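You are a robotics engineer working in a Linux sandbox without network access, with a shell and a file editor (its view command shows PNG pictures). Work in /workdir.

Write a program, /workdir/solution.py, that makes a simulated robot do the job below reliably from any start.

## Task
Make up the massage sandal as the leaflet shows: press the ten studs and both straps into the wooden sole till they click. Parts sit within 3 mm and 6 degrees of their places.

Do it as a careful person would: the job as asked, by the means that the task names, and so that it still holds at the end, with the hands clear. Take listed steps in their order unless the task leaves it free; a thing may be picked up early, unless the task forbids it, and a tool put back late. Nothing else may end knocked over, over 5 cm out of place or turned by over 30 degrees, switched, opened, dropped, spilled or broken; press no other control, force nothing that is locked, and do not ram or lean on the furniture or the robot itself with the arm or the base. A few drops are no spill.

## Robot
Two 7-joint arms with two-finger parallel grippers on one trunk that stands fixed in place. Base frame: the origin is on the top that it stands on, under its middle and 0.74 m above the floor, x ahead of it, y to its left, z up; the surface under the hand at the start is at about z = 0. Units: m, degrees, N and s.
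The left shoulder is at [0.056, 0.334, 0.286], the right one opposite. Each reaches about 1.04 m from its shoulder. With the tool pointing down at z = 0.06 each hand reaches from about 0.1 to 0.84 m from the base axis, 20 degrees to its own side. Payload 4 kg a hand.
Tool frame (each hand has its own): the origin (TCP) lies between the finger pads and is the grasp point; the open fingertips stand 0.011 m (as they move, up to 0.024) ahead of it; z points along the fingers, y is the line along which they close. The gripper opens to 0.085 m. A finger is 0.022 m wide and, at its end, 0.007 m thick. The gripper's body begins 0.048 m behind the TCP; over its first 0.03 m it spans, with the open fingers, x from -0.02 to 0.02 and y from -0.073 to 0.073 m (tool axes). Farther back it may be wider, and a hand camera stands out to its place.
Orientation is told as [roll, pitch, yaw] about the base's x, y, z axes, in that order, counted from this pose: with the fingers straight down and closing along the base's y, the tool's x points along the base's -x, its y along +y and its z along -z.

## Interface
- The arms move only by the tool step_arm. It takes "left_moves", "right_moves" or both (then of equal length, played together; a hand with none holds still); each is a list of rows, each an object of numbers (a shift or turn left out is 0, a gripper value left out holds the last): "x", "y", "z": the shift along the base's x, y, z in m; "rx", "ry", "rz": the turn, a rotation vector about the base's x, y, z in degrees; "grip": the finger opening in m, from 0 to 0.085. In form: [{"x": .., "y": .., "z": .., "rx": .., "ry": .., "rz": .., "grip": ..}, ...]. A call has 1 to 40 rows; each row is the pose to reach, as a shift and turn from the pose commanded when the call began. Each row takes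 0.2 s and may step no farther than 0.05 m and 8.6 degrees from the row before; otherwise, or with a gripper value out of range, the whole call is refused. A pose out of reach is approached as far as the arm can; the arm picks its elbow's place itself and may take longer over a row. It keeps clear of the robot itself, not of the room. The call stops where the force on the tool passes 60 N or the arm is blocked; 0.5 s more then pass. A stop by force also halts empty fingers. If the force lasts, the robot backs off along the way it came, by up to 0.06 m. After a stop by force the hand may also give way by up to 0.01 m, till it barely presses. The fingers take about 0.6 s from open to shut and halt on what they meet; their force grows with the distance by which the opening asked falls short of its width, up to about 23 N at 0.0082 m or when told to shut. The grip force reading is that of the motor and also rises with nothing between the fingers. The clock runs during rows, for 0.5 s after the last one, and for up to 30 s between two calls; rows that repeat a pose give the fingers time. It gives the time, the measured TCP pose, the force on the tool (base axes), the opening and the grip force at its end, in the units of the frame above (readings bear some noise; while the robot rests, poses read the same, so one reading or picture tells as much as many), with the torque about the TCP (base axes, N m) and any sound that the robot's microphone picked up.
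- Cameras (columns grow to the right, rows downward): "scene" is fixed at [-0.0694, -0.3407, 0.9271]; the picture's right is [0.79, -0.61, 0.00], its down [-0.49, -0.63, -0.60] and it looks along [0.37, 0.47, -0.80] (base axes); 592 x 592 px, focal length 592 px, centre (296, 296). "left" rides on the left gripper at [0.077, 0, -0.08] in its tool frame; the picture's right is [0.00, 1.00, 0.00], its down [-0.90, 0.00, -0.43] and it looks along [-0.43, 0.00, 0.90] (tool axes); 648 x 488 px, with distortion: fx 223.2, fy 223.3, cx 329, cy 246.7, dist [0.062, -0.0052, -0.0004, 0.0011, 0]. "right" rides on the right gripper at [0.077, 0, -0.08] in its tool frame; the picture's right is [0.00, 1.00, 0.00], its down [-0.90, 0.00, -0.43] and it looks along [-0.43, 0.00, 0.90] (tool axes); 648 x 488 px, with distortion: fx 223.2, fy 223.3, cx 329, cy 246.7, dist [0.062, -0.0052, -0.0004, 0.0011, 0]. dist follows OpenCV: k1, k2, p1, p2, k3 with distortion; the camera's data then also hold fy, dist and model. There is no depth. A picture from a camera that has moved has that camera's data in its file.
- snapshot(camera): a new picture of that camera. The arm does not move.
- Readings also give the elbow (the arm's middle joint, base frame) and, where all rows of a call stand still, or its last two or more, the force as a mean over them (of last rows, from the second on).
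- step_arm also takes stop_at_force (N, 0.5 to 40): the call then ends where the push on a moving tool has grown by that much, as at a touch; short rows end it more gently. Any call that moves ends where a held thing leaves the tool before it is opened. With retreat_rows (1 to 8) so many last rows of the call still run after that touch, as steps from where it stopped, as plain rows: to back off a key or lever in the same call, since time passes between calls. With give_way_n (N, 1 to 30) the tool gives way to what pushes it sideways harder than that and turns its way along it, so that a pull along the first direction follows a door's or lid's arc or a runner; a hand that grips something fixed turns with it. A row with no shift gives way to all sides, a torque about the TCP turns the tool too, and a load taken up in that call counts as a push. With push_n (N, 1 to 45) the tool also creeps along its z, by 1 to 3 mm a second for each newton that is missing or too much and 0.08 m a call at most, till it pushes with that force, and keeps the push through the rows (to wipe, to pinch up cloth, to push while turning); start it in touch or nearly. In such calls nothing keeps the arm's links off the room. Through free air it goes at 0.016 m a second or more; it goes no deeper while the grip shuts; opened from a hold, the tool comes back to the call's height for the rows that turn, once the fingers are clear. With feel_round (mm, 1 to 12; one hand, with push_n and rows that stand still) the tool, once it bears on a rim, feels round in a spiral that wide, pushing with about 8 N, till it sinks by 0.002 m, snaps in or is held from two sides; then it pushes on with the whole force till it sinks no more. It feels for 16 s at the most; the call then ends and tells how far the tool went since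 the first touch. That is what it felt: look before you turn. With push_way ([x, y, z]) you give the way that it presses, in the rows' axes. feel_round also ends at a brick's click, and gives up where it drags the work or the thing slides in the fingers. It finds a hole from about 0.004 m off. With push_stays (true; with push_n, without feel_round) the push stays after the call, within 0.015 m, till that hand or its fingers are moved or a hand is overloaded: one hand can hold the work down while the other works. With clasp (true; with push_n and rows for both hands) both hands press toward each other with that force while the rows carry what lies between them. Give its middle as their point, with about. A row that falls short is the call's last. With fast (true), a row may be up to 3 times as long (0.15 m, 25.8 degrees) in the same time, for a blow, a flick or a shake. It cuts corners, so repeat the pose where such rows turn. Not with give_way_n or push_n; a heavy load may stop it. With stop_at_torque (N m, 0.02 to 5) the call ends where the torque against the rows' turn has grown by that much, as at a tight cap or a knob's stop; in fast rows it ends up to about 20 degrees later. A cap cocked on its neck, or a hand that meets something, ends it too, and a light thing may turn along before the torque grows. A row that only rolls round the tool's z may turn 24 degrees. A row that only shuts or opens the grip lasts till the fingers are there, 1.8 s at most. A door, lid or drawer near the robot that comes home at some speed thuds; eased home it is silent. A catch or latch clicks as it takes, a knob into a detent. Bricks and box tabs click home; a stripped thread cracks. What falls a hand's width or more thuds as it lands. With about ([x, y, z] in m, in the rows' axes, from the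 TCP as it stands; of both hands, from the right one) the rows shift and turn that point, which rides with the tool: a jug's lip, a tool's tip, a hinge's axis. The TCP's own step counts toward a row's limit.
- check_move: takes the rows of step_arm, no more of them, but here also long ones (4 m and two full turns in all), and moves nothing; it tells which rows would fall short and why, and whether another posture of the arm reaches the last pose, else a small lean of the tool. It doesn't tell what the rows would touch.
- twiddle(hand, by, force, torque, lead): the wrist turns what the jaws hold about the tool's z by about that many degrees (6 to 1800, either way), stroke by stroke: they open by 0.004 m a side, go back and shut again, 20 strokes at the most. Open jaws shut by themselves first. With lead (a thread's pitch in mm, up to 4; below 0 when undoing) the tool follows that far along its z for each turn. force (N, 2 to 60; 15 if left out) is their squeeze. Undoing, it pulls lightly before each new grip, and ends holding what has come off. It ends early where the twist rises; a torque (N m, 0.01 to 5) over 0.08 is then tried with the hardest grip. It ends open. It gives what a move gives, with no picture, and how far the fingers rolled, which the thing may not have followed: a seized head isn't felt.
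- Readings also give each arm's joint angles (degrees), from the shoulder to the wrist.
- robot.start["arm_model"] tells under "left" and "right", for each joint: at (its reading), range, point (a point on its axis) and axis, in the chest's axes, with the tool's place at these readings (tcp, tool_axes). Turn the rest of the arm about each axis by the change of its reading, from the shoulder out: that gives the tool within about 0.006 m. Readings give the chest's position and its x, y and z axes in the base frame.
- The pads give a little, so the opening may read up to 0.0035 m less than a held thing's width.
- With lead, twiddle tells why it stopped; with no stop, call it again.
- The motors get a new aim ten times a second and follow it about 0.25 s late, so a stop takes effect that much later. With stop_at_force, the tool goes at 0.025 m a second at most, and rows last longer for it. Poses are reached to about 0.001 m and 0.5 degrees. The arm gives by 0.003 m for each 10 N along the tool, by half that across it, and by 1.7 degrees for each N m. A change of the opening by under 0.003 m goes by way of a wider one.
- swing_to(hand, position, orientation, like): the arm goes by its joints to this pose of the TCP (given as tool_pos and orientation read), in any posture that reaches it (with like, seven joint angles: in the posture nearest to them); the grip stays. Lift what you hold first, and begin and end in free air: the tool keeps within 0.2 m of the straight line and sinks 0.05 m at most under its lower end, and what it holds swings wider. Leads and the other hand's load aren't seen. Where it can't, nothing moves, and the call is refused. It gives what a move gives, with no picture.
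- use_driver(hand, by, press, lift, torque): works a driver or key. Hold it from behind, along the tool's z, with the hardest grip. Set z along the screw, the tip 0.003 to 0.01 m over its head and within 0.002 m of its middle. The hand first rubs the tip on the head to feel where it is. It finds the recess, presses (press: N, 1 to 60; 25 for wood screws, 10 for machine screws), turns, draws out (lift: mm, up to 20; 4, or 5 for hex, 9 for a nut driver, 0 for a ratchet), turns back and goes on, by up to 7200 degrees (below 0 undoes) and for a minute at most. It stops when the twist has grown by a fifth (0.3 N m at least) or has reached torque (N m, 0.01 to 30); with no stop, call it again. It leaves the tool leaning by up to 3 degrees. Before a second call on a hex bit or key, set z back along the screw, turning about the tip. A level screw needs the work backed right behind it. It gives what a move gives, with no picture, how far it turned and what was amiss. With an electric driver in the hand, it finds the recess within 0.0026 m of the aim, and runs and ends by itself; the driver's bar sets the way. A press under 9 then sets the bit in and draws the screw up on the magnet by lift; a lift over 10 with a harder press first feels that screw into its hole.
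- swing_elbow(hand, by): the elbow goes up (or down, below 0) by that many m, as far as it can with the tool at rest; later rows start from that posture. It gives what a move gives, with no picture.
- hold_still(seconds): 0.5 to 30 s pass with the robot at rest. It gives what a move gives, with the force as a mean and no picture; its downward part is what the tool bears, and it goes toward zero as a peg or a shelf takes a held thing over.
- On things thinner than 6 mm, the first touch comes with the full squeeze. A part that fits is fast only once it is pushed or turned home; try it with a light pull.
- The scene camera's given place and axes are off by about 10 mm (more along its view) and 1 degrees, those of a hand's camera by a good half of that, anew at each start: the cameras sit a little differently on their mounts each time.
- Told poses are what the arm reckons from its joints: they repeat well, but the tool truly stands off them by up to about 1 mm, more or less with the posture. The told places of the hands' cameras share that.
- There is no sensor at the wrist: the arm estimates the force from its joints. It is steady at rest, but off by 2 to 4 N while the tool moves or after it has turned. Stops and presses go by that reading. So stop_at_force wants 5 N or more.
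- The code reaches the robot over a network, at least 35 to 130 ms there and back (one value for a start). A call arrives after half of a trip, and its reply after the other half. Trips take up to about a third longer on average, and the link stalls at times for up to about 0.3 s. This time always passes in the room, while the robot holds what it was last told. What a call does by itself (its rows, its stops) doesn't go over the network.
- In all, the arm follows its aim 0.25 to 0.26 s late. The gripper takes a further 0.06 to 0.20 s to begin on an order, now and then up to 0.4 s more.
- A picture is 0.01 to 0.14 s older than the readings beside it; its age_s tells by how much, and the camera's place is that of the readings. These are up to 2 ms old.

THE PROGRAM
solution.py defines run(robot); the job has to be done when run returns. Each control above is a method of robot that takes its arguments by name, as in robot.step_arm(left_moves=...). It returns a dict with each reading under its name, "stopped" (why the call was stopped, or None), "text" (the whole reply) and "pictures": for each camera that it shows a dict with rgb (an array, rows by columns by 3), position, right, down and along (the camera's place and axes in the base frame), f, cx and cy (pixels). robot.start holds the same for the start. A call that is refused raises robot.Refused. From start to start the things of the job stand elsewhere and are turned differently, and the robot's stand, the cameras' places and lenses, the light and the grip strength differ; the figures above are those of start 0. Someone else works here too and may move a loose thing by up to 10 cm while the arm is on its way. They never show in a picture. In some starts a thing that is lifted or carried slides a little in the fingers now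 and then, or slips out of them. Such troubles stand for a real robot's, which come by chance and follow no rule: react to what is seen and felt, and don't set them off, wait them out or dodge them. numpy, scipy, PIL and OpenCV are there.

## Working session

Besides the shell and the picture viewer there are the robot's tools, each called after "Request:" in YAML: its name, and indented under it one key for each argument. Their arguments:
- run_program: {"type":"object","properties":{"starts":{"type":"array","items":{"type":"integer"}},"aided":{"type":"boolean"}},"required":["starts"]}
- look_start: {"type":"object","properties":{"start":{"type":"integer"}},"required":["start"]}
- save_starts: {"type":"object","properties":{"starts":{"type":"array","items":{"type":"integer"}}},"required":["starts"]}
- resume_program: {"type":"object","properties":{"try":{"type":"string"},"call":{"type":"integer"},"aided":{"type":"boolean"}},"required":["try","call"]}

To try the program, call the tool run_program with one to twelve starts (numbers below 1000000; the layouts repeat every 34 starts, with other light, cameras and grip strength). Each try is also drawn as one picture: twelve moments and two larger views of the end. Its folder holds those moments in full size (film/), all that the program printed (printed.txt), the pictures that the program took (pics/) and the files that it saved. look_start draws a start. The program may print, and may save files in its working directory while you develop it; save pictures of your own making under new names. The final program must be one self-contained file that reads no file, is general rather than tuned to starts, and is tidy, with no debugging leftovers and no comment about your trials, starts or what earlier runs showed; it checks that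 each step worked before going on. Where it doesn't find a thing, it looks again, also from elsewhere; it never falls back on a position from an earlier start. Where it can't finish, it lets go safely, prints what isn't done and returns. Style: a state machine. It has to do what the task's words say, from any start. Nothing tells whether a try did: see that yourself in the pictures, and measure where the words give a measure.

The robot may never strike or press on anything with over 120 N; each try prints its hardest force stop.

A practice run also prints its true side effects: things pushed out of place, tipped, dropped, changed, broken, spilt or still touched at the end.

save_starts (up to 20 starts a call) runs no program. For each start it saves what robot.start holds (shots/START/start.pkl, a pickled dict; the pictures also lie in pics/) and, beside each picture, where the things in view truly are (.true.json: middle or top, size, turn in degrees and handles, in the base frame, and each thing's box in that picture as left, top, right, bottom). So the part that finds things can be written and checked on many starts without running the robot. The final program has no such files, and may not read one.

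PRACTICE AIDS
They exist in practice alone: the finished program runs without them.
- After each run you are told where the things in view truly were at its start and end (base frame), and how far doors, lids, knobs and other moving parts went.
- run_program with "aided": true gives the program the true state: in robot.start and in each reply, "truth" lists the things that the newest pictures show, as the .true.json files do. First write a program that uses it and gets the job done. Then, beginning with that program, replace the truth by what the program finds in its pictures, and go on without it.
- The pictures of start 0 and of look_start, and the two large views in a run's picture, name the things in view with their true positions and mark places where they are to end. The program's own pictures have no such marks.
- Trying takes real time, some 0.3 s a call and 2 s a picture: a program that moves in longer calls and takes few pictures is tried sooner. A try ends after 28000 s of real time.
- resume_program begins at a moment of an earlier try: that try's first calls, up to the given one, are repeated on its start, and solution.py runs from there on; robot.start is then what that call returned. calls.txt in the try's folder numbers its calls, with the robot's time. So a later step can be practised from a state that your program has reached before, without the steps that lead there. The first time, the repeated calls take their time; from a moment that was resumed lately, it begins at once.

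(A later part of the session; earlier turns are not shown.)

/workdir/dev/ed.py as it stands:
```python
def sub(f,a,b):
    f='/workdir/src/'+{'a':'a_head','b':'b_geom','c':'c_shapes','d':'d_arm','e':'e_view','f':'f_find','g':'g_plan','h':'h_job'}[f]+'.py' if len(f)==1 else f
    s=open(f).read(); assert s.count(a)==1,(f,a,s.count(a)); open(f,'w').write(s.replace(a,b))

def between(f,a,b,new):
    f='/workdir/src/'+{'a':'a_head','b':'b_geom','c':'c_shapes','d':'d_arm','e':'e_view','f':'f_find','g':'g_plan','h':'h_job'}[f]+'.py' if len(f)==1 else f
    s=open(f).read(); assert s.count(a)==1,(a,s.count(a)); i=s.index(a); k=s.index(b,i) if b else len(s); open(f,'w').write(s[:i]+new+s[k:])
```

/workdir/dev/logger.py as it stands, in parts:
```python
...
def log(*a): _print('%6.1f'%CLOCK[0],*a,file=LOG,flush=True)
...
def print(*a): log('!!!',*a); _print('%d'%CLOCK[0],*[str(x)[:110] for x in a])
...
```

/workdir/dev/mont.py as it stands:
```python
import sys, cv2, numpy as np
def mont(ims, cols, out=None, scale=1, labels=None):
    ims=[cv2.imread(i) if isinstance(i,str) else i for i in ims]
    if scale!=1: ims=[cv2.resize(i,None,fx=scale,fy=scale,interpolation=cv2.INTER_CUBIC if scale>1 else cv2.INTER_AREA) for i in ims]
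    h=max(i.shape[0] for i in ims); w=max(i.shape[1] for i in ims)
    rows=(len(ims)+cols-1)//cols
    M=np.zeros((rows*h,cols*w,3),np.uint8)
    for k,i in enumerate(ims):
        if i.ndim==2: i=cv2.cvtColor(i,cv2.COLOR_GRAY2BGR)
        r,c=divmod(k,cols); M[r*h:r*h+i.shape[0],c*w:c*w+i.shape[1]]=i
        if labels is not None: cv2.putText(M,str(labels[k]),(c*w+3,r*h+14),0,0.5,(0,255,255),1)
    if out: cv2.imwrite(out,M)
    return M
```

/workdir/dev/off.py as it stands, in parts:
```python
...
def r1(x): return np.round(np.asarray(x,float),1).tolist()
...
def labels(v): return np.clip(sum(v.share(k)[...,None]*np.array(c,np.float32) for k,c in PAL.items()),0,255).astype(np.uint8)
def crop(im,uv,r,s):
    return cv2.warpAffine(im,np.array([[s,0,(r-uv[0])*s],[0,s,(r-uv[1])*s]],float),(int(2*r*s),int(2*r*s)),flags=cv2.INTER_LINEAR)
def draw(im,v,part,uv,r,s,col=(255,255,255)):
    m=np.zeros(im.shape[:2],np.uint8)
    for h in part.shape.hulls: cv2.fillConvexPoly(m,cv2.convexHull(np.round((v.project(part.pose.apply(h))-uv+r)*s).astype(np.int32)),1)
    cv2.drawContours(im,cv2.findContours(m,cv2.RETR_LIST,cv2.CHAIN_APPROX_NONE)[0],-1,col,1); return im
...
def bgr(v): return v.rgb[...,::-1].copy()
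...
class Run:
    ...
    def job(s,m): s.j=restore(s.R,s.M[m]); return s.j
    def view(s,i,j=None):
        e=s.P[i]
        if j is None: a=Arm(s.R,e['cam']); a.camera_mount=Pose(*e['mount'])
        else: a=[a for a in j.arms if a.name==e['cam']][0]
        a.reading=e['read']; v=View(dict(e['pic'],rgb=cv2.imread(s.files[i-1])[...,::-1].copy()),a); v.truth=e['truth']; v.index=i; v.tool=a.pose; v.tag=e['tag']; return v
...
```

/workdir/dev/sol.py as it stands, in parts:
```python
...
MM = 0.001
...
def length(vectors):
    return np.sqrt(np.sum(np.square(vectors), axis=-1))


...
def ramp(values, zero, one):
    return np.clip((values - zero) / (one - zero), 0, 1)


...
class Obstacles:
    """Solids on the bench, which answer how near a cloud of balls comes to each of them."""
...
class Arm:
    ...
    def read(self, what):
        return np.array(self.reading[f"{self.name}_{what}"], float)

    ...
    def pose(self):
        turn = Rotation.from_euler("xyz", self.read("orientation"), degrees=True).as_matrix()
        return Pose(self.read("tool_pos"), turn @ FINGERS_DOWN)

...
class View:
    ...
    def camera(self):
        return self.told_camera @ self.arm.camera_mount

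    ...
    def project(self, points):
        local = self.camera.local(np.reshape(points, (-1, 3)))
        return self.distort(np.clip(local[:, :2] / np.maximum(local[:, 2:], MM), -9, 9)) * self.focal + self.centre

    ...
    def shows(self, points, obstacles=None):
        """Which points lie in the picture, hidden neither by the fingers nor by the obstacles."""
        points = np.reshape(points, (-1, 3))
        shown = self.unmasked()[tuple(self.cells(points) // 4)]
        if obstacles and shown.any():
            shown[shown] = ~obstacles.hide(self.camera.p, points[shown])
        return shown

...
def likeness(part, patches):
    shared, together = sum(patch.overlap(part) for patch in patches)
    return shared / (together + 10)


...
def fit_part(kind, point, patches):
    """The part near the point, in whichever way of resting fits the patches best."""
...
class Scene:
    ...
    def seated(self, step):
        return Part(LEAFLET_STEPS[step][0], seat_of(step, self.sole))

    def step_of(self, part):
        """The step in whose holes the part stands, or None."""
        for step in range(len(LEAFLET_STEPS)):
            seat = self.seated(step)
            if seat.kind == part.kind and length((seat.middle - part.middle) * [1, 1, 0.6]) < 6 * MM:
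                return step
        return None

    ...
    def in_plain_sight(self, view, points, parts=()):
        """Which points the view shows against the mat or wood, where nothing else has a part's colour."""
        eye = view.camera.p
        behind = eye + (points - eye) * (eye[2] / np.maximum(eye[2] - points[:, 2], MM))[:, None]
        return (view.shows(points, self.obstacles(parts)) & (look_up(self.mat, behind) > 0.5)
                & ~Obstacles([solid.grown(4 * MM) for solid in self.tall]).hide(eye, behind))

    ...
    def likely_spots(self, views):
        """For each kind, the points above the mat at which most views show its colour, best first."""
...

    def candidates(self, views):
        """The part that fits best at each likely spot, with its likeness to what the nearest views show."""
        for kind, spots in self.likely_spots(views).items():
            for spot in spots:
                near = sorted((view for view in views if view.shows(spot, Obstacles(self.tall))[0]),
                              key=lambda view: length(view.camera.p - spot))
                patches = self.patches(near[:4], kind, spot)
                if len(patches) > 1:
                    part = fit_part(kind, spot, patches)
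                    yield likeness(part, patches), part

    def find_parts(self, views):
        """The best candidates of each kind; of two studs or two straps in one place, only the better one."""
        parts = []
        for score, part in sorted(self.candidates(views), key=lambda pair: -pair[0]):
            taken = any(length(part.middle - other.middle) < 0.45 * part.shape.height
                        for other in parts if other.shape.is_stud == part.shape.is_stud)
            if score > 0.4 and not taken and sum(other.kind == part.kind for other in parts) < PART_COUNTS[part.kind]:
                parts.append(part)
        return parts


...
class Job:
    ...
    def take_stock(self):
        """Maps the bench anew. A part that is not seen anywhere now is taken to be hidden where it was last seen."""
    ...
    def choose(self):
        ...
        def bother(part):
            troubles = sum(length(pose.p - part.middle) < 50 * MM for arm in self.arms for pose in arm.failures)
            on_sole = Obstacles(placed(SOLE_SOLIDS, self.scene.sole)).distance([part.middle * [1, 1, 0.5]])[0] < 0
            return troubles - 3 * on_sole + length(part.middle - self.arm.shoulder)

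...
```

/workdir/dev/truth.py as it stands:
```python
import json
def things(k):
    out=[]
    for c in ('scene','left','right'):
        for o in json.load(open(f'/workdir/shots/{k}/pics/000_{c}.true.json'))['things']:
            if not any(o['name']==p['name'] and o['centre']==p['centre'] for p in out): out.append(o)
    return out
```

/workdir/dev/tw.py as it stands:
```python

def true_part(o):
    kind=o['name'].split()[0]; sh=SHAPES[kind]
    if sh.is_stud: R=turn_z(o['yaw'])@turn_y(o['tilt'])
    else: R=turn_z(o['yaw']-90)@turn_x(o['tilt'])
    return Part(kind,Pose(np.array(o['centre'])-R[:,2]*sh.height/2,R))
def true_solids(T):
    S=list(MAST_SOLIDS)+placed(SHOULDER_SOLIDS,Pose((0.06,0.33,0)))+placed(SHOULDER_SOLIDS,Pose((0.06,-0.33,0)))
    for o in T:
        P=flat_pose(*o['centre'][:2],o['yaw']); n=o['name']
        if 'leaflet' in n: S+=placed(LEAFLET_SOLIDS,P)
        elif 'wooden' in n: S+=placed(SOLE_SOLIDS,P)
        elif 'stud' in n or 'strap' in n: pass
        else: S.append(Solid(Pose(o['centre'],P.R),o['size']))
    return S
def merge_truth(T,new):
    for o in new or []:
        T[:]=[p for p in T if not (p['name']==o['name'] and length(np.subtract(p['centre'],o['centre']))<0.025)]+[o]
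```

```bash
cd /workdir && cat dev/logger.py dev/off.py dev/ed.py dev/build.sh dev/dig.py dev/lg.sh; cat /tmp/a.py; ls
```

```text
# ==== dev logging
import pickle, traceback
LOG=open('log.txt','w'); PICS=[]; TAG=['']; TRUTH=[]; CLOCK=[0]; JOB=[]; MOMENTS=[]
def log(*a): _print('%6.1f'%CLOCK[0],*a,file=LOG,flush=True)
_print=print
def print(*a): log('!!!',*a); _print('%d'%CLOCK[0],*[str(x)[:110] for x in a])
def r1(x): return np.round(np.asarray(x,float),1).tolist()
def pp(p): return p and (p.p,p.R)
def ss(S): return [(pp(s.pose),2*s.half,s.radius) for s in S]
def pdesc(p): return p and '%s %s tilt %.0f az %.0f yaw %.0f floor %.1f'%(p.kind,r1(p.middle*1000),p.tilt,heading(p.pose.R[:,2]),heading(p.pose.R[:,0]),p.floor*1000)
def tnear(kind,p):
    c=[o for o in (PICS[-1].get('truth') or []) if o['name'].startswith(kind)]
    if c: o=min(c,key=lambda o:length(o['centre']-p)); return 'TRUE d',r1((o['centre']-p)*1000),o['yaw'],o['tilt']
    return ()
class Spy:
    def __init__(s,r):
        s._r=r; s.start=r.start; s.Refused=r.Refused; s.n=0
        PICS.append(dict(tag='start',read={k:x for k,x in r.start.items() if k!='pictures'}))
    def __getattr__(s,name):
        def f(**k):
            s.n+=1
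            try: r=getattr(s._r,name)(**k)
            except s.Refused as e: log('REFUSED',name,str(e)[:200]); s.n-=1; raise
            CLOCK[0]=r.get('clock',CLOCK[0])
            if name=='snapshot':
                PICS.append(dict(tag=TAG[0],call=s.n,cam=k['camera'],pic=dict(r['pictures'][k['camera']],rgb=None),truth=r.get('truth')))
            return r
        return f
_follow,_look=Arm.follow,Arm.look
def follow(s,poses,grip=None,**k):
    _follow(s,poses,grip,**k); l=s.reading
    ex=[x[:110] for x in l['text'].split('\n') if not x.startswith(('left_','right_','chest','clock')) and 'joints allow' not in x]
    log('  #%d'%s.robot.n,s.name[0],len(poses),r1(poses[-1].p*1000),'err',r1((s.pose.p-poses[-1].p)*1000),r1(length(poses[-1].turn_to(s.pose))),'F',r1(s.read('force')),'gap',r1(s.gap*1000),'j3',round(s.read('joint angles')[2]),' '.join('%s=%s'%(a[:6],b) for a,b in k.items() if a!='push_way'),ex or '')
def look(s):
    v=_look(s); PICS[-1]['read']={k:x for k,x in s.reading.items() if k not in ('pictures','truth')}; PICS[-1]['mount']=pp(s.camera_mount); v.index=len(PICS)-1
    log('  pic',v.index,s.name,TAG[0],[x for x in s.reading['text'].split('\n') if 'heard' in x] or ''); return v
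Arm.follow,Arm.look=follow,look
def _state(name):
    f=getattr(Job,name)
    def g(s):
        if CLOCK[0]>LIMIT[0]: _print('DEV CUTOFF'); return State.DONE
        TAG[0]=name; sc=s.scene; t=time.process_time()
        MOMENTS.append(dict(state=name,pic=len(PICS),call=s.robot.n,step=s.step,sole=pp(sc.sole),tall=ss(sc.tall),boards=ss(sc.boards),mat=getattr(sc,'mat',None),loose=[(p.kind,pp(p.pose)) for p in sc.loose],fitted=set(sc.fitted),
            part=sc.loose.index(s.part) if s.part in sc.loose else None,arm=s.arm.name,aims=[pp(a.aim) for a in s.arms],mounts=[pp(a.camera_mount) for a in s.arms],views=[v.index for v in s.views],failures=[(a.name,pp(p)) for a in s.arms for p in a.failures],presses_due=dict(s.presses_due),covered=sc.covered,
            plan=s.plan and (pp(s.plan.grasp.tool),s.plan.grasp[1:],pp(s.plan.pick),pp(s.plan.place))))
        if name=='recover': dump()
        log('==',name,'m%d'%(len(MOMENTS)-1),s.step); r=f(s)
        if name=='take_stock':
            for p in sc.loose: log('   found',pdesc(p))
            log('   boards',[r1(b.pose.p*1000) for b in sc.boards],'tall',[(r1(b.pose.p*1000),r1(b.half*2000)) for b in sc.tall[9:]],'cpu %.1f'%(time.process_time()-t))
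        if name in ('inspect','approach'): log('   part',pdesc(s.part),*tnear(s.part.kind,s.part.middle))
        if name=='make_plan' and s.plan: pl=s.plan; log('   plan %s c%.1f w%d/%d a%.0f lean %.0f>%.0f %s'%(pl.arm.name,pl.cost,pl.grasp.width*1000,pl.grasp.opening*1000,lean_of(pl.grasp.tool),lean_of(pl.pick),lean_of(pl.place),'IN' if pl.inserts else r1(pl.place.p*1000)),'cpu %.1f'%(time.process_time()-t))
        if name=='carry': h=Part(s.part.kind,s.arm.pose@s.plan.grasp.tool.inverse()); T=tnear(h.kind,h.middle); T and log('   held, in tool axes',r1(np.array(T[1])@s.arm.pose.R),T[2:],'yaw %.0f'%heading(h.pose.R[:,0]))
        if name=='confirm': h=sc.seated(s.step); log('   seated',*tnear(h.kind,h.middle))
        return r
    setattr(Job,name,g)
for _s in State:
    if _s is not State.DONE: _state(_s.name.lower())
_sight,_like,_cal=sight_sole,likeness,calibrate_camera
def sight_sole(v,e=None):
    r=_sight(v,e); log('   sole',v.index,r and (r1(r.sole.p[:2]*1000),r1(heading(r.sole.R[:,0])),len(r.holes),int(r.filled.sum())),*(tnear('wooden',r.sole.p+[0,0,0.014]) if r else ())); return r
def likeness(p,P):
    r=_like(p,P)
    if TAG[0]!='take_stock': log('   likeness %.2f'%r,len(P),pdesc(p) if r<0.7 else '')
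    return r
def calibrate_camera(a,S):
    r=_cal(a,S); log('   calibrated',a.name,r,r1(a.camera_mount.p*1000)); return r
LIMIT=[2400]
def main(robot): Job(robot).run()
def run(robot):
    try: main(Spy(robot))
    except Exception: log(traceback.format_exc()); _print(traceback.format_exc()[-500:])
    finally: dump(); import resource; _print('rss %d MB cpu %d'%(resource.getrusage(0).ru_maxrss/1024,time.process_time()))
def dump(): pickle.dump((PICS[:1]+[dict(e,pic=dict(e['pic'],rgb=None)) for e in PICS[1:]],MOMENTS),open('log.pkl','wb'))
_route=Arm.route
def route(s,g,o,gap):
    t=time.process_time(); r=_route(s,g,o,gap); t=time.process_time()-t
    if r is None or len(r)>2 or t>1: log('   route',s.name[0],r1(s.aim.p*1000),'->',r1(g.p*1000),'NONE' if r is None else [np.round(s.skeleton(q)[2].p*1000).tolist() for q in r[1:-1]],'cpu %.1f'%t)
    return r
Arm.route=route
_re=Arm.raise_elbow
def re_(s):
    n=s.robot.n; _re(s)
    if s.robot.n>n: log('  #%d'%s.robot.n,'elbow raised',r1((s.read('elbow')-s.skeleton(s.joints_for(s.pose))[0])*1000),s.reading['stopped'])
Arm.raise_elbow=re_
import sys,glob,pickle,time,os
sys.path.insert(0,'/workdir/dev')
exec(compile(''.join(open(f).read() for f in sorted(glob.glob('/workdir/src/*.py'))),'/workdir/dev/sol.py','exec'))
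open('/workdir/dev/sol.py','w').write(''.join(open(f).read() for f in sorted(glob.glob('/workdir/src/*.py'))))
exec(open('/workdir/dev/tw.py').read())
from mont import mont
from truth import things
np.set_printoptions(precision=2,suppress=True,linewidth=170)
def r1(x): return np.round(np.asarray(x,float),1).tolist()
DATA=sorted(glob.glob('/workdir/runs/00[89]_*'),key=lambda d:int(d.split('start')[1]))
def load(d,want=lambda i,e:True):
    L=pickle.load(open(d+'/log.pkl','rb'))
    class R: start=L[0]['read']
    arms={n:Arm(R,n) for n in ('left','right')}; V=[]; T=[]; merge_truth(T,R.start.get('truth'))
    for i,e in enumerate(L):
        if 'pic' not in e or 'read' not in e: continue
        a=arms[e['cam']]; a.reading=e['read']; a.camera_mount=Pose(*e['mount']); merge_truth(T,e['truth'])
        if want(i,e):
            v=View(e['pic'],a); v.tag=e['tag']; v.truth=e['truth']; v.index=i; v.tool=a.pose; v.call=e['call']; V.append(v)
    for a in arms.values(): a.aim=a.parking
    return arms,V,T
PAL=dict(red=(0,0,255),blue=(255,80,0),yellow=(0,255,255),black=(255,0,255),brown=(0,110,255),mat=(0,70,0),wood=(90,120,120),white=(200,200,200))
def labels(v): return np.clip(sum(v.share(k)[...,None]*np.array(c,np.float32) for k,c in PAL.items()),0,255).astype(np.uint8)
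def crop(im,uv,r,s):
    return cv2.warpAffine(im,np.array([[s,0,(r-uv[0])*s],[0,s,(r-uv[1])*s]],float),(int(2*r*s),int(2*r*s)),flags=cv2.INTER_LINEAR)
def draw(im,v,part,uv,r,s,col=(255,255,255)):
    m=np.zeros(im.shape[:2],np.uint8)
    for h in part.shape.hulls: cv2.fillConvexPoly(m,cv2.convexHull(np.round((v.project(part.pose.apply(h))-uv+r)*s).astype(np.int32)),1)
    cv2.drawContours(im,cv2.findContours(m,cv2.RETR_LIST,cv2.CHAIN_APPROX_NONE)[0],-1,col,1); return im
def tparts(T): return [true_part(o) for o in T if 'stud' in o['name'] or 'strap' in o['name']]
def target(v,T):
    _,k,x,y=v.tag.split(); return min([p for p in tparts(T) if p.kind==k],key=lambda p:length(p.middle[:2]-[float(x),float(y)]))
def bgr(v): return v.rgb[...,::-1].copy()
def recal(arms,V):
    out={}
    for a in arms.values():
        a.camera_mount=Pose(); S=[sight_sole(v) for v in V if v.arm is a and v.tag=='cal']
        if None in S: print('missed sighting')
        S=[s for s in S if s]
        if S: out[a.name]=calibrate_camera(a,S)
    return out
def fill(v,hulls):
    m=np.zeros(v.rgb.shape[:2],np.uint8)
    for h in hulls: cv2.fillConvexPoly(m,cv2.convexHull(np.round(v.project(h)).astype(np.int32)),1)
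    return m
def best_sole(V):
    S=[s for s in map(sight_sole,V) if s]; return min(S,key=lambda s:length(s.view.camera.p-s.sole.p)).sole
def true_scene(k):
    class R: start=pickle.load(open(f'/workdir/shots/{k}/start.pkl','rb'))
    arms=[Arm(R,'left'),Arm(R,'right')]
    for a in arms: a.aim=a.parking
    T=things(k); sc=Scene(arms)
    o=[o for o in T if 'wooden' in o['name']][0]; sc.sole=flat_pose(*o['centre'][:2],o['yaw'])
    sh=([o['centre'] for o in T if 'shoe' in o['name']]+[(0.478,-0.33)])[0]; sc.tall=true_solids([o for o in T if 'leaf' in o['name']])+placed([block((-135,135),(-70,70),(0,15)),block((-130,130),(-53,53),(0,165),50)],flat_pose(*sh[:2],0)); sc.boards=[BOARD.placed(flat_pose(*o['centre'][:2],o['yaw'])) for o in T if 'board' in o['name']]
    sc.mat=((BENCH[:,1]>sh[1]-0.084)&(BENCH[:,1]<sh[1]+1.1)&(BENCH[:,0]>0.008)&(BENCH[:,0]<sh[0]+0.26)).reshape(BENCH_SHAPE); sc.loose=[]; sc.tall+=beyond_mat(sc.mat)
    for o in T:
        if 'stud' in o['name'] and o['tilt']>20: o=dict(o,yaw=o['yaw']-90)
        if 'stud' in o['name'] or 'strap' in o['name']: sc.loose.append(true_part(o))
    return sc
def lean(p): return round(angle_between(p.R[:,2],-UP))
def pdesc(pl): return pl and '%s c%.1f w%d/%d a%d lean %d>%d %s'%(pl.arm.name[0],pl.cost,pl.grasp.width*1000,pl.grasp.opening*1000,lean(pl.grasp.tool),lean(pl.pick),lean(pl.place),'IN' if pl.inserts else np.round(pl.place.p[:2],2))
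exec(open('/workdir/dev/restore.py').read())
class Run:
    def __init__(s,name):
        s.d='/workdir/runs/'+name; s.P,s.M=pickle.load(open(s.d+'/log.pkl','rb'))
        class R: start=s.P[0]['read']
        s.R=R; s.files=sorted((f for f in glob.glob(s.d+'/pics/*.png') if '/000_' not in f),key=lambda f:int(os.path.basename(f).split('_')[0])); s.files=s.files[-(len(s.P)-1):] if os.path.exists(s.d+'/film.png') else s.files
    def job(s,m): s.j=restore(s.R,s.M[m]); return s.j
    def view(s,i,j=None):
        e=s.P[i]
        if j is None: a=Arm(s.R,e['cam']); a.camera_mount=Pose(*e['mount'])
        else: a=[a for a in j.arms if a.name==e['cam']][0]
        a.reading=e['read']; v=View(dict(e['pic'],rgb=cv2.imread(s.files[i-1])[...,::-1].copy()),a); v.truth=e['truth']; v.index=i; v.tool=a.pose; v.tag=e['tag']; return v
def wire(im,v,solid,col=(0,0,255)):
    c=solid.corners
    for i in range(8):
        for b in (1,2,4):
            if not i&b:
                P=np.linspace(c[i],c[i|b],30); P=P[v.camera.local(P)[:,2]>0.02]
                if len(P)>1: cv2.polylines(im,[np.round(v.project(P)).astype(np.int32)],False,col,1)
    return im
def sub(f,a,b):
    f='/workdir/src/'+{'a':'a_head','b':'b_geom','c':'c_shapes','d':'d_arm','e':'e_view','f':'f_find','g':'g_plan','h':'h_job'}[f]+'.py' if len(f)==1 else f
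    s=open(f).read(); assert s.count(a)==1,(f,a,s.count(a)); open(f,'w').write(s.replace(a,b))

def between(f,a,b,new):
    f='/workdir/src/'+{'a':'a_head','b':'b_geom','c':'c_shapes','d':'d_arm','e':'e_view','f':'f_find','g':'g_plan','h':'h_job'}[f]+'.py' if len(f)==1 else f
    s=open(f).read(); assert s.count(a)==1,(a,s.count(a)); i=s.index(a); k=s.index(b,i) if b else len(s); open(f,'w').write(s[:i]+new+s[k:])
#!/bin/bash
# usage: build.sh [extra files...]  -> dev/sol.py (pure) and solution.py (pure + extras)
cd /workdir; cat src/*.py > dev/sol.py; cat src/*.py "$@" > solution.py; python -m py_compile solution.py; rm -rf __pycache__
import sys,re,glob,numpy as np
for d in sorted(glob.glob('/workdir/runs/%s_*'%sys.argv[1]),key=lambda d:int(d.split('start')[1])):
    L=open(d+'/log.txt').read().split('\n'); print('---',d.split('/')[-1]); st=''; part=''; plans=[]; held=[]; seat=[]; lik=[]
    for l in L:
        l=re.sub(' +',' ',l).strip(); t=l.split(' ')[0]
        if ' == ' in l:
            st=l.split()[2]
            if st=='press': print(' ',l)
        if ' part ' in l and st=='inspect' and '!!!' not in l: m=re.search(r'part (\w+) .*?tilt (\d+)',l); part=m.group(1)[:3]+('' if m.group(2)=='0' else '/t'+m.group(2))
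        if ' plan ' in l: m=re.search(r'plan (\w)\w+ c(\d+)\.\d w(\d+)/\d+ a(\d+).*? (IN|\[)',l); plans.append('%s:%s%s'%(part,m.group(1),m.group(4))+('' if m.group(5)=='IN' else '(w%s,c%s)>'%(m.group(3),m.group(2))))
        if '!!!' in l and 'made up' not in l or 'REFUSED' in l or 'NONE' in l: print(' ',l[:150])
        m=re.search(r'F (\[.*?\])',l)
        if m and '#' in l:
            F=np.linalg.norm(eval(m.group(1))); s='it sank' not in l and re.search(r'stopped[^;\']*',l)
            if (F>9 and st not in('insert','press')) or F>30 or s: print(' ',t,st,l.split(' ')[1],'F',m.group(1),s.group(0)[:70] if s else '')
            s=re.search(r'first touch: (\[.*?\])',l)
            if s and np.hypot(*eval(s.group(1))[:2])>0.0022: print(' ',t,'felt',s.group(1))
        if 'held, in tool' in l: m=re.search(r'(\[.*?\]) \(.*?, (\d+)\)',l); held.append((round(np.linalg.norm(eval(m.group(1))),1),int(m.group(2))))
        if 'likeness' in l: lik.append((float(l.split()[2]),st[:3]))
        if 'None' in l and ' sole ' in l and st not in ('take_stock','calibrate'): print(' ',l,st)
    print('  ',' '.join(plans)); print('   held max',np.max(held,0) if held else None,'lik',sorted(lik)[:3])
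#!/bin/bash
# lg.sh run t0 t1 [width]
awk -v a=$2 -v b=$3 '$1+0>=a && $1+0<=b' /workdir/runs/$1/log.txt | sed -e "s/'hardest press[^']*',\? \?//; s/'stops so far[^']*',\? \?//; s/  */ /g; s/; the commanded.*//" | cut -c1-${4:-210}
exec(open('/workdir/dev/off.py').read())
rows=[]
for name,i in (('026_start105',104),('022_start43',115)):
    R=Run(name); m=R.M[i]; j=R.job(i); V=[R.view(k,j) for k in m['views']]; sc=j.scene; p=sc.seated(4)
    near=sorted((v for v in V if v.shows(p.middle)[0]),key=lambda v:length(v.camera.p-p.middle))[:3]
    C=[R.view(k,j) for k in range(1,m['pic']) if R.P[k]['tag']=='confirm'][-4:]
    near+=[v for v in C if v.shows(p.middle)[0]]*2; ims=[]
    for v in near[:5]:
        uv=v.project(p.middle)[0]; s=length(v.camera.p-p.middle)*20; a=cv2.resize(np.vstack([crop(bgr(v),uv,100/s,s),draw(crop(labels(v),uv,100/s,s),v,p,uv,100/s,s)]),(200,400)); ims.append(a)
        print('%.2f'%likeness(p,sc.patches([v],'blue',p.middle)),end=' ')
    rows.append(np.hstack(ims))
cv2.imwrite('v/a.png',np.vstack(rows))
dev
log.txt
pics
runs
shots
solution.py
src
start0
v
```

```bash
cd /workdir && python - <<'E'
exec(open('dev/ed.py').read())
between('f','    def candidates(self, views):','    def find_parts','''    def troubles_near(self, part):
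        return sum(length(pose.p - part.middle) < 50 * MM for arm in self.arms for pose in arm.failures)

    def candidates(self, views):
        """The part that fits best at each likely spot, scored by its likeness and by how much of it is seen."""
        for kind, spots in self.likely_spots(views).items():
            for spot in spots:
                near = sorted((view for view in views if view.shows(spot, Obstacles(self.tall))[0]),
                              key=lambda view: length(view.camera.p - spot))[:4]
                patches = self.patches(near, kind, spot)
                if len(patches) > 1:
                    part = fit_part(kind, spot, patches)
                    shown = sum(self.in_plain_sight(view, part.outline).mean() for view in near)
                    score = likeness(part, patches) * ramp(shown, -1, 2.5)
                    if score > 0.35:
                        yield score - 0.15 * self.troubles_near(part), part

''')
sub('f','''        for score, part in sorted(self.candidates(views), key=lambda pair: -pair[0]):''','''        for _, part in sorted(self.candidates(views), key=lambda pair: -pair[0]):''')
sub('f','''            if score > 0.4 and not taken and sum''','''            if not taken and sum''')
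sub('h','''            troubles = sum(length(pose.p - part.middle) < 50 * MM for arm in self.arms for pose in arm.failures)
''','')
sub('h','return troubles - 3 * on_sole','return self.scene.troubles_near(part) - 3 * on_sole')
E
cat dev/t_stock.py dev/par.sh dev/restore.py dev/res.py; ls runs | tr '\n' ' '; nproc
```

```text
exec(open('/workdir/dev/off.py').read())
out={}
for d in sorted(glob.glob('runs/02[246]_*'))[int(sys.argv[1])::2]:
    R=Run(d[5:]); n=0
    for i,m in enumerate(R.M):
        if m['state']=='take_stock' and (m['step'] is None or m['step']>=10) and n<4:
            n+=1; j=R.job(i); V=[R.view(k,j) for k in m['views']]; sc=j.scene; sc.map_large_things(V); sc.loose=[]
            S=sc.likely_spots(V); s=''
            for kind in ('black','brown'):
                s+=' '+kind
                for spot in S[kind]:
                    near = sorted((view for view in V if view.shows(spot, Obstacles(sc.tall))[0]),key=lambda view: length(view.camera.p - spot))
                    P=sc.patches(near[:4],kind,spot)
                    if len(P)>1: p=fit_part(kind,spot,P); s+=' %.2f(%d,%d)'%(likeness(p,P),*p.middle[:2]*100)
            print(d[5:],i,s,flush=True)
        if m['state']=='inspect' and m['step']>=10 and n<4:
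            j=R.job(i)
            if j.part.shape.is_stud: continue
            P=j.patches([R.view(k,j) for k in range(m['pic'],R.M[i+1]['pic'])]); p=fit_part(j.part.kind,j.part.middle,P); q=R.job(i+1).part
            if q is None or length(p.middle-q.middle)>0.0012 or likeness(p,P)<0.75: print('   insp',d[5:],i,p.kind,'%.2f'%likeness(p,P),q and r1((p.middle-q.middle)*1000))
#!/bin/bash
export OMP_NUM_THREADS=1 OPENBLAS_NUM_THREADS=1; f=$1; shift; python $f 0 "$@" > /tmp/o0 2>&1 & python $f 1 "$@" >/tmp/o1 2>&1; wait; cat /tmp/o0 /tmp/o1

def PP(p): return p and Pose(*p)
def restore(robot,m):
    j=Job(robot); sc=j.scene; S=lambda L:[Solid(PP(p),s,r) for p,s,r in L]
    sc.sole,sc.tall,sc.boards,sc.mat,sc.fitted=PP(m['sole']),S(m['tall']),S(m['boards']),np.pad(m['mat'],((0,BENCH_SHAPE[0]-len(m['mat'])),(0,0))),set(m['fitted']); sc.bare=ndimage.binary_dilation(sc.mat,iterations=2); sc.loose=[Part(k,PP(p)) for k,p in m['loose']]
    j.part=None if m['part'] is None else sc.loose[m['part']]; j.step=m['step']; j.uncalibrated=[]
    A={a.name:a for a in j.arms}; j.arm=A[m['arm']]; [A[a].failures.append(PP(p)) for a,p in m['failures']]; j.presses_due=Counter(m.get('presses_due',{s:3 for s in m.get('unclicked',())})); sc.covered=m.get('covered',sc.covered)
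    for a,aim,mo in zip(j.arms,m['aims'],m['mounts']): a.aim=PP(aim); a.camera_mount=PP(mo)
    if m['plan']:
        t,g,pk,pl=m['plan'][:4]; j.plan=Plan(0,j.arm,Grasp(PP(t),*(tuple(g)+(g[0],))[:4]),PP(pk),PP(pl),j.step is not None and length((PP(pl)@PP(t).inverse()).p-sc.seated(j.step).pose.p)<0.01)
        if m['state'] in ('carry','insert','set_down'): j.holding=True; j.arm.load=j.plan.grasp.tool.local(np.vstack(j.part.shape.hulls))
    return j
# usage: res.py rundir moment [extra.py] [simseconds]
import sys,pickle,base64,zlib,os
P,M=pickle.load(open('/workdir/runs/'+sys.argv[1]+'/log.pkl','rb')); m=M[int(sys.argv[2])]
st={k:v for k,v in P[0]['read'].items() if k!='truth'}
s='\nimport base64,zlib\nST0,MOM=pickle.loads(zlib.decompress(base64.b64decode(%r)))\n'%base64.b64encode(zlib.compress(pickle.dumps((st,m))))
s+='''
def go_on(j): j.run(State[MOM['state'].upper()])
def main(robot):
    robot.start={**ST0,**robot.start}; PICS[0]['read']={k:x for k,x in robot.start.items() if k!='pictures'}; robot.n=MOM['call']; CLOCK[0]=robot.start.get('clock',0); LIMIT[0]=CLOCK[0]+%s
    go_on(restore(robot,MOM))
'''%([a for a in sys.argv[3:] if a.isdigit()]+['300'])[0]
open('/tmp/res_part.py','w').write(s)
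os.system('/workdir/dev/build.sh dev/logger.py dev/restore.py /tmp/res_part.py '+' '.join(a for a in sys.argv[3:] if not a.isdigit())); print(m['state'],'call',m['call'])
003_start0 004_start0 005_start27 005_start28 005_start32 006_start27 006_start28 006_start32 007_start32 008_start0 008_start15 009_start1 009_start10 009_start11 009_start16 009_start17 009_start29 009_start3 009_start30 009_start4 009_start5 010_start2 010_start27 010_start32 010_start6 011_start27 012_start27 013_start0 013_start10 013_start11 013_start15 013_start17 013_start19 013_start24 013_start29 013_start3 013_start30 013_start31 013_start4 014_start30 015_start19 016_start0 016_start11 016_start19 016_start24 016_start30 017_start19 018_start19 019_start30 020_start10 020_start15 020_start29 020_start3 020_start31 020_start4 021_start46 021_start47 021_start50 021_start51 021_start52 021_start62 021_start67 022_start35 022_start39 022_start41 022_start42 022_start43 022_start48 022_start53 022_start54 022_start85 023_start53 024_start36 024_start40 024_start55 024_start56 024_start57 024_start58 024_start59 024_start60 024_start61 024_start66 025_start59 026_start102 026_start103 026_start104 026_start105 026_start106 026_start107 026_start108 026_start109 026_start110 026_start111 026_start112 026_start113 2
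```

```bash
cd /workdir && cat > /tmp/a.py <<'E'
exec(open('/workdir/dev/off.py').read())
rows=[]
for name,i in (('026_start105',104),('022_start43',115)):
    R=Run(name); m=R.M[i]; j=R.job(i); V=[R.view(k,j) for k in m['views']]; sc=j.scene; p=sc.seated(4)
    near=sorted((v for v in V if v.shows(p.middle)[0]),key=lambda v:length(v.camera.p-p.middle))[:3]
    C=[R.view(k,j) for k in range(1,m['pic']) if R.P[k]['tag']=='confirm'][-4:]
    near+=[v for v in C if v.shows(p.middle)[0]]*2; ims=[]
    for v in (near*2)[:5]:
        uv=v.project(p.middle)[0]; s=length(v.camera.p-p.middle)*20; a=cv2.resize(np.vstack([crop(bgr(v),uv,100/s,s),draw(crop(labels(v),uv,100/s,s),v,p,uv,100/s,s)]),(200,400)); ims.append(a)
        P=sc.patches([v],'blue',p.middle)
        print('%.2f'%likeness(p,P) if P else '-',end=' ')
    print()
    rows.append(np.hstack(ims))
cv2.imwrite('v/blue1.png',np.vstack(rows))
E
python /tmp/a.py
```

```text
0.66 0.60 0.36 - 0.66 
0.70 0.49 0.68 0.69 0.67 
```

View /workdir/v/blue1.png

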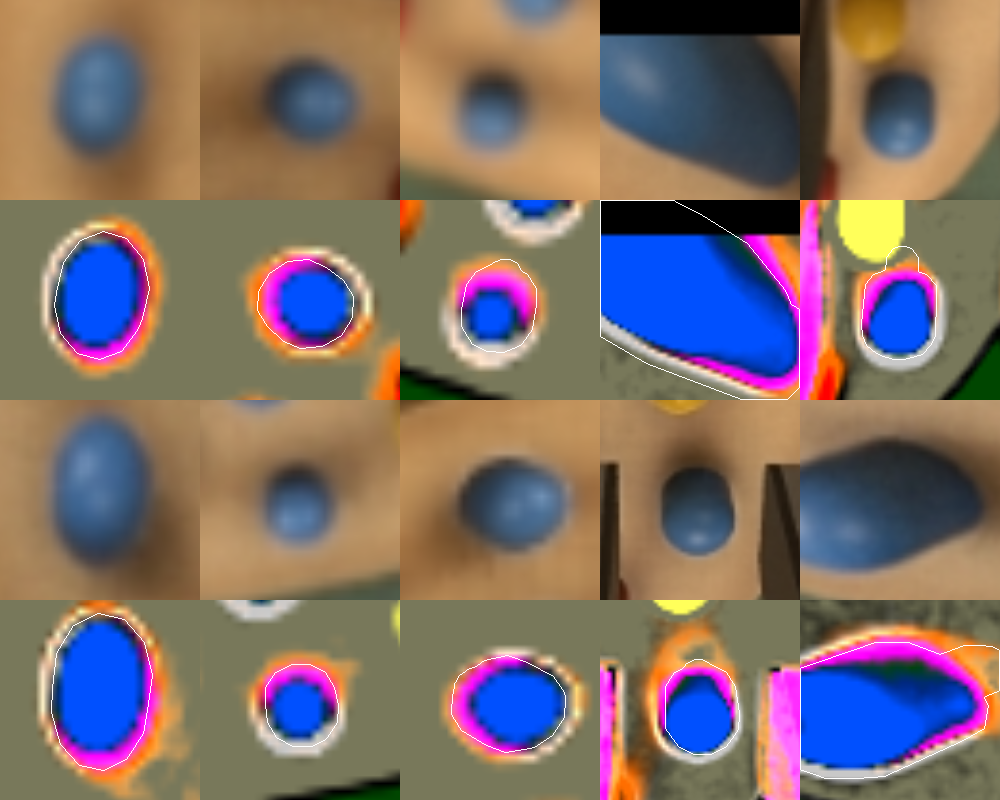

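```bash
cd /workdir && python - <<'E'
import glob,re,collections,numpy as np
D=collections.defaultdict(list)
for d in sorted(glob.glob('runs/02[1246]_*')):
    st='';lk=None
    for l in open(d+'/log.txt'):
        if ' == ' in l: st=l.split()[2]; mm=l.split()[3]; lk=None
        if 'likeness' in l: lk=float(l.split()[2])
        m=re.search(r'   part (\w+) .*tilt (\d+).*floor (\S+)',l)
        if m and lk: D[(m.group(1),st,int(m.group(2))>5,round(float(m.group(3))/9))].append((lk,d[5:],mm))
for k in sorted(D): v=sorted(D[k]); print(k,len(v),'min',v[0],'med',v[len(v)//2][0])
E
```

```text
('black', 'approach', False, 0) 34 min (0.9, '026_start112', 'm87') med 0.93
('black', 'approach', False, 1) 7 min (0.89, '026_start105', 'm99') med 0.92
('black', 'approach', True, 0) 15 min (0.75, '022_start85', 'm87') med 0.79
('black', 'inspect', False, 0) 34 min (0.86, '021_start52', 'm105') med 0.91
('black', 'inspect', False, 1) 7 min (0.78, '026_start105', 'm97') med 0.86
('black', 'inspect', True, 0) 27 min (0.8, '021_start51', 'm111') med 0.83
('blue', 'approach', False, 0) 144 min (0.78, '026_start106', 'm55') med 0.9
('blue', 'approach', False, 1) 7 min (0.78, '024_start66', 'm47') med 0.86
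('blue', 'approach', True, 0) 14 min (0.76, '024_start56', 'm31') med 0.91
('blue', 'approach', True, 1) 2 min (0.85, '022_start35', 'm39') med 0.88
('blue', 'inspect', False, 0) 146 min (0.74, '026_start103', 'm45') med 0.92
('blue', 'inspect', False, 1) 7 min (0.72, '024_start66', 'm45') med 0.84
('blue', 'inspect', True, 0) 14 min (0.86, '024_start60', 'm62') med 0.9
('blue', 'inspect', True, 1) 2 min (0.88, '022_start35', 'm37') med 0.92
('brown', 'approach', False, 0) 37 min (0.93, '022_start42', 'm95') med 0.95
('brown', 'approach', False, 1) 1 min (0.94, '022_start48', 'm114') med 0.94
('brown', 'approach', True, 0) 6 min (0.8, '022_start43', 'm104') med 0.91
('brown', 'inspect', False, 0) 39 min (0.87, '026_start109', 'm141') med 0.93
('brown', 'inspect', False, 1) 1 min (0.91, '022_start48', 'm112') med 0.91
('brown', 'inspect', True, 0) 7 min (0.89, '022_start43', 'm108') med 0.91
('red', 'approach', False, 0) 108 min (0.83, '022_start85', 'm15') med 0.94
('red', 'approach', False, 1) 6 min (0.93, '021_start46', 'm7') med 0.93
('red', 'approach', False, 2) 1 min (0.94, '026_start107', 'm31') med 0.94
('red', 'approach', True, 0) 13 min (0.84, '021_start52', 'm31') med 0.91
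('red', 'approach', True, 1) 1 min (0.95, '021_start50', 'm15') med 0.95
('red', 'inspect', False, 0) 110 min (0.83, '026_start109', 'm5') med 0.93
('red', 'inspect', False, 1) 6 min (0.9, '022_start43', 'm13') med 0.94
('red', 'inspect', False, 2) 1 min (0.88, '026_start107', 'm29') med 0.88
('red', 'inspect', True, 0) 13 min (0.87, '022_start48', 'm28') med 0.92
('red', 'inspect', True, 1) 1 min (0.95, '021_start50', 'm13') med 0.95
('yellow', 'approach', False, 0) 116 min (0.66, '026_start107', 'm99') med 0.9
('yellow', 'approach', True, 0) 14 min (0.69, '026_start109', 'm107') med 0.86
('yellow', 'inspect', False, 0) 116 min (0.76, '026_start103', 'm69') med 0.91
('yellow', 'inspect', True, 0) 14 min (0.77, '026_start105', 'm77') med 0.88
```

```bash
cd /workdir && cat > dev/t_stock.py <<'E'
exec(open('/workdir/dev/off.py').read())
for d in sorted(glob.glob('runs/%s_*'%sys.argv[2]))[int(sys.argv[1])::2]:
    R=Run(d[5:]); n=0
    for i,m in enumerate(R.M):
        if m['state']=='take_stock' and n<3 and i+1<len(R.M):
            n+=1; j=R.job(i); j.views=[R.view(k,j) for k in m['views']]; sc=j.scene; S=[]
            c=sc.candidates
            def cc(v):
                for x in c(v): S.append(x); yield x
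            sc.candidates=cc; j.take_stock(); old=R.job(i+1).scene
            new=[p for p in sc.loose if not any(p.kind==q.kind and length(p.middle-q.middle)<0.006 for q in old.loose)]
            gone=[p for p in old.loose if not any(p.kind==q.kind and length(p.middle-q.middle)<0.006 for q in sc.loose)]
            sco=lambda p:([round(s,2) for s,q in S if q is p]+[None])[0]
            print(d[5:],i,'min',min([(round(s,2),p.kind) for s,p in S if p in sc.loose],default=None),'rej',[(round(s,2),p.kind) for s,p in S if p not in sc.loose and sc.step_of(p) is None],'NEW' if new else '',[(p.kind,r1(p.middle*100),sco(p)) for p in new] or '','GONE' if gone else '',[(p.kind,r1(p.middle*100)) for p in gone] or '',flush=True)
E
time dev/par.sh dev/t_stock.py 026 | sed 's/np.float..//g'
```

```text
026_start102 3 min ((0.77), 'blue') rej []    
026_start104 3 min ((0.79), 'yellow') rej []    
026_start104 100 min ((0.89), 'brown') rej []    
026_start106 3 min ((0.76), 'yellow') rej []    
026_start108 3 min ((0.81), 'blue') rej []    
026_start110 3 min ((0.75), 'yellow') rej []    
026_start110 76 min ((0.74), 'yellow') rej []    
026_start112 3 min ((0.78), 'yellow') rej []    
026_start103 3 min ((0.57), 'yellow') rej []    
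026_start105 3 min ((0.75), 'yellow') rej []    
026_start105 104 min ((0.77), 'black') rej [] NEW [('black', [28.5, -17.6, 3.1], (0.77))]  
026_start105 108 min ((0.73), 'black') rej [] NEW [('black', [28.5, -17.6, 3.1], (0.73))]  
026_start107 3 min ((0.74), 'yellow') rej [((0.36), 'red')]    
026_start107 18 min ((0.69), 'yellow') rej []    
026_start107 27 min ((0.73), 'yellow') rej []    
026_start109 3 min ((0.75), 'blue') rej []    
026_start109 60 min ((0.72), 'yellow') rej []    
026_start109 75 min ((0.73), 'yellow') rej []    
026_start111 3 min ((0.73), 'yellow') rej []    
026_start113 3 min ((0.79), 'yellow') rej []    
026_start113 46 min ((0.71), 'yellow') rej []    
real	3m52.707s
user	6m25.270s
sys	0m0.526s
```

```bash
cd /workdir && dev/build.sh dev/logger.py
```

```text
(no output)
```

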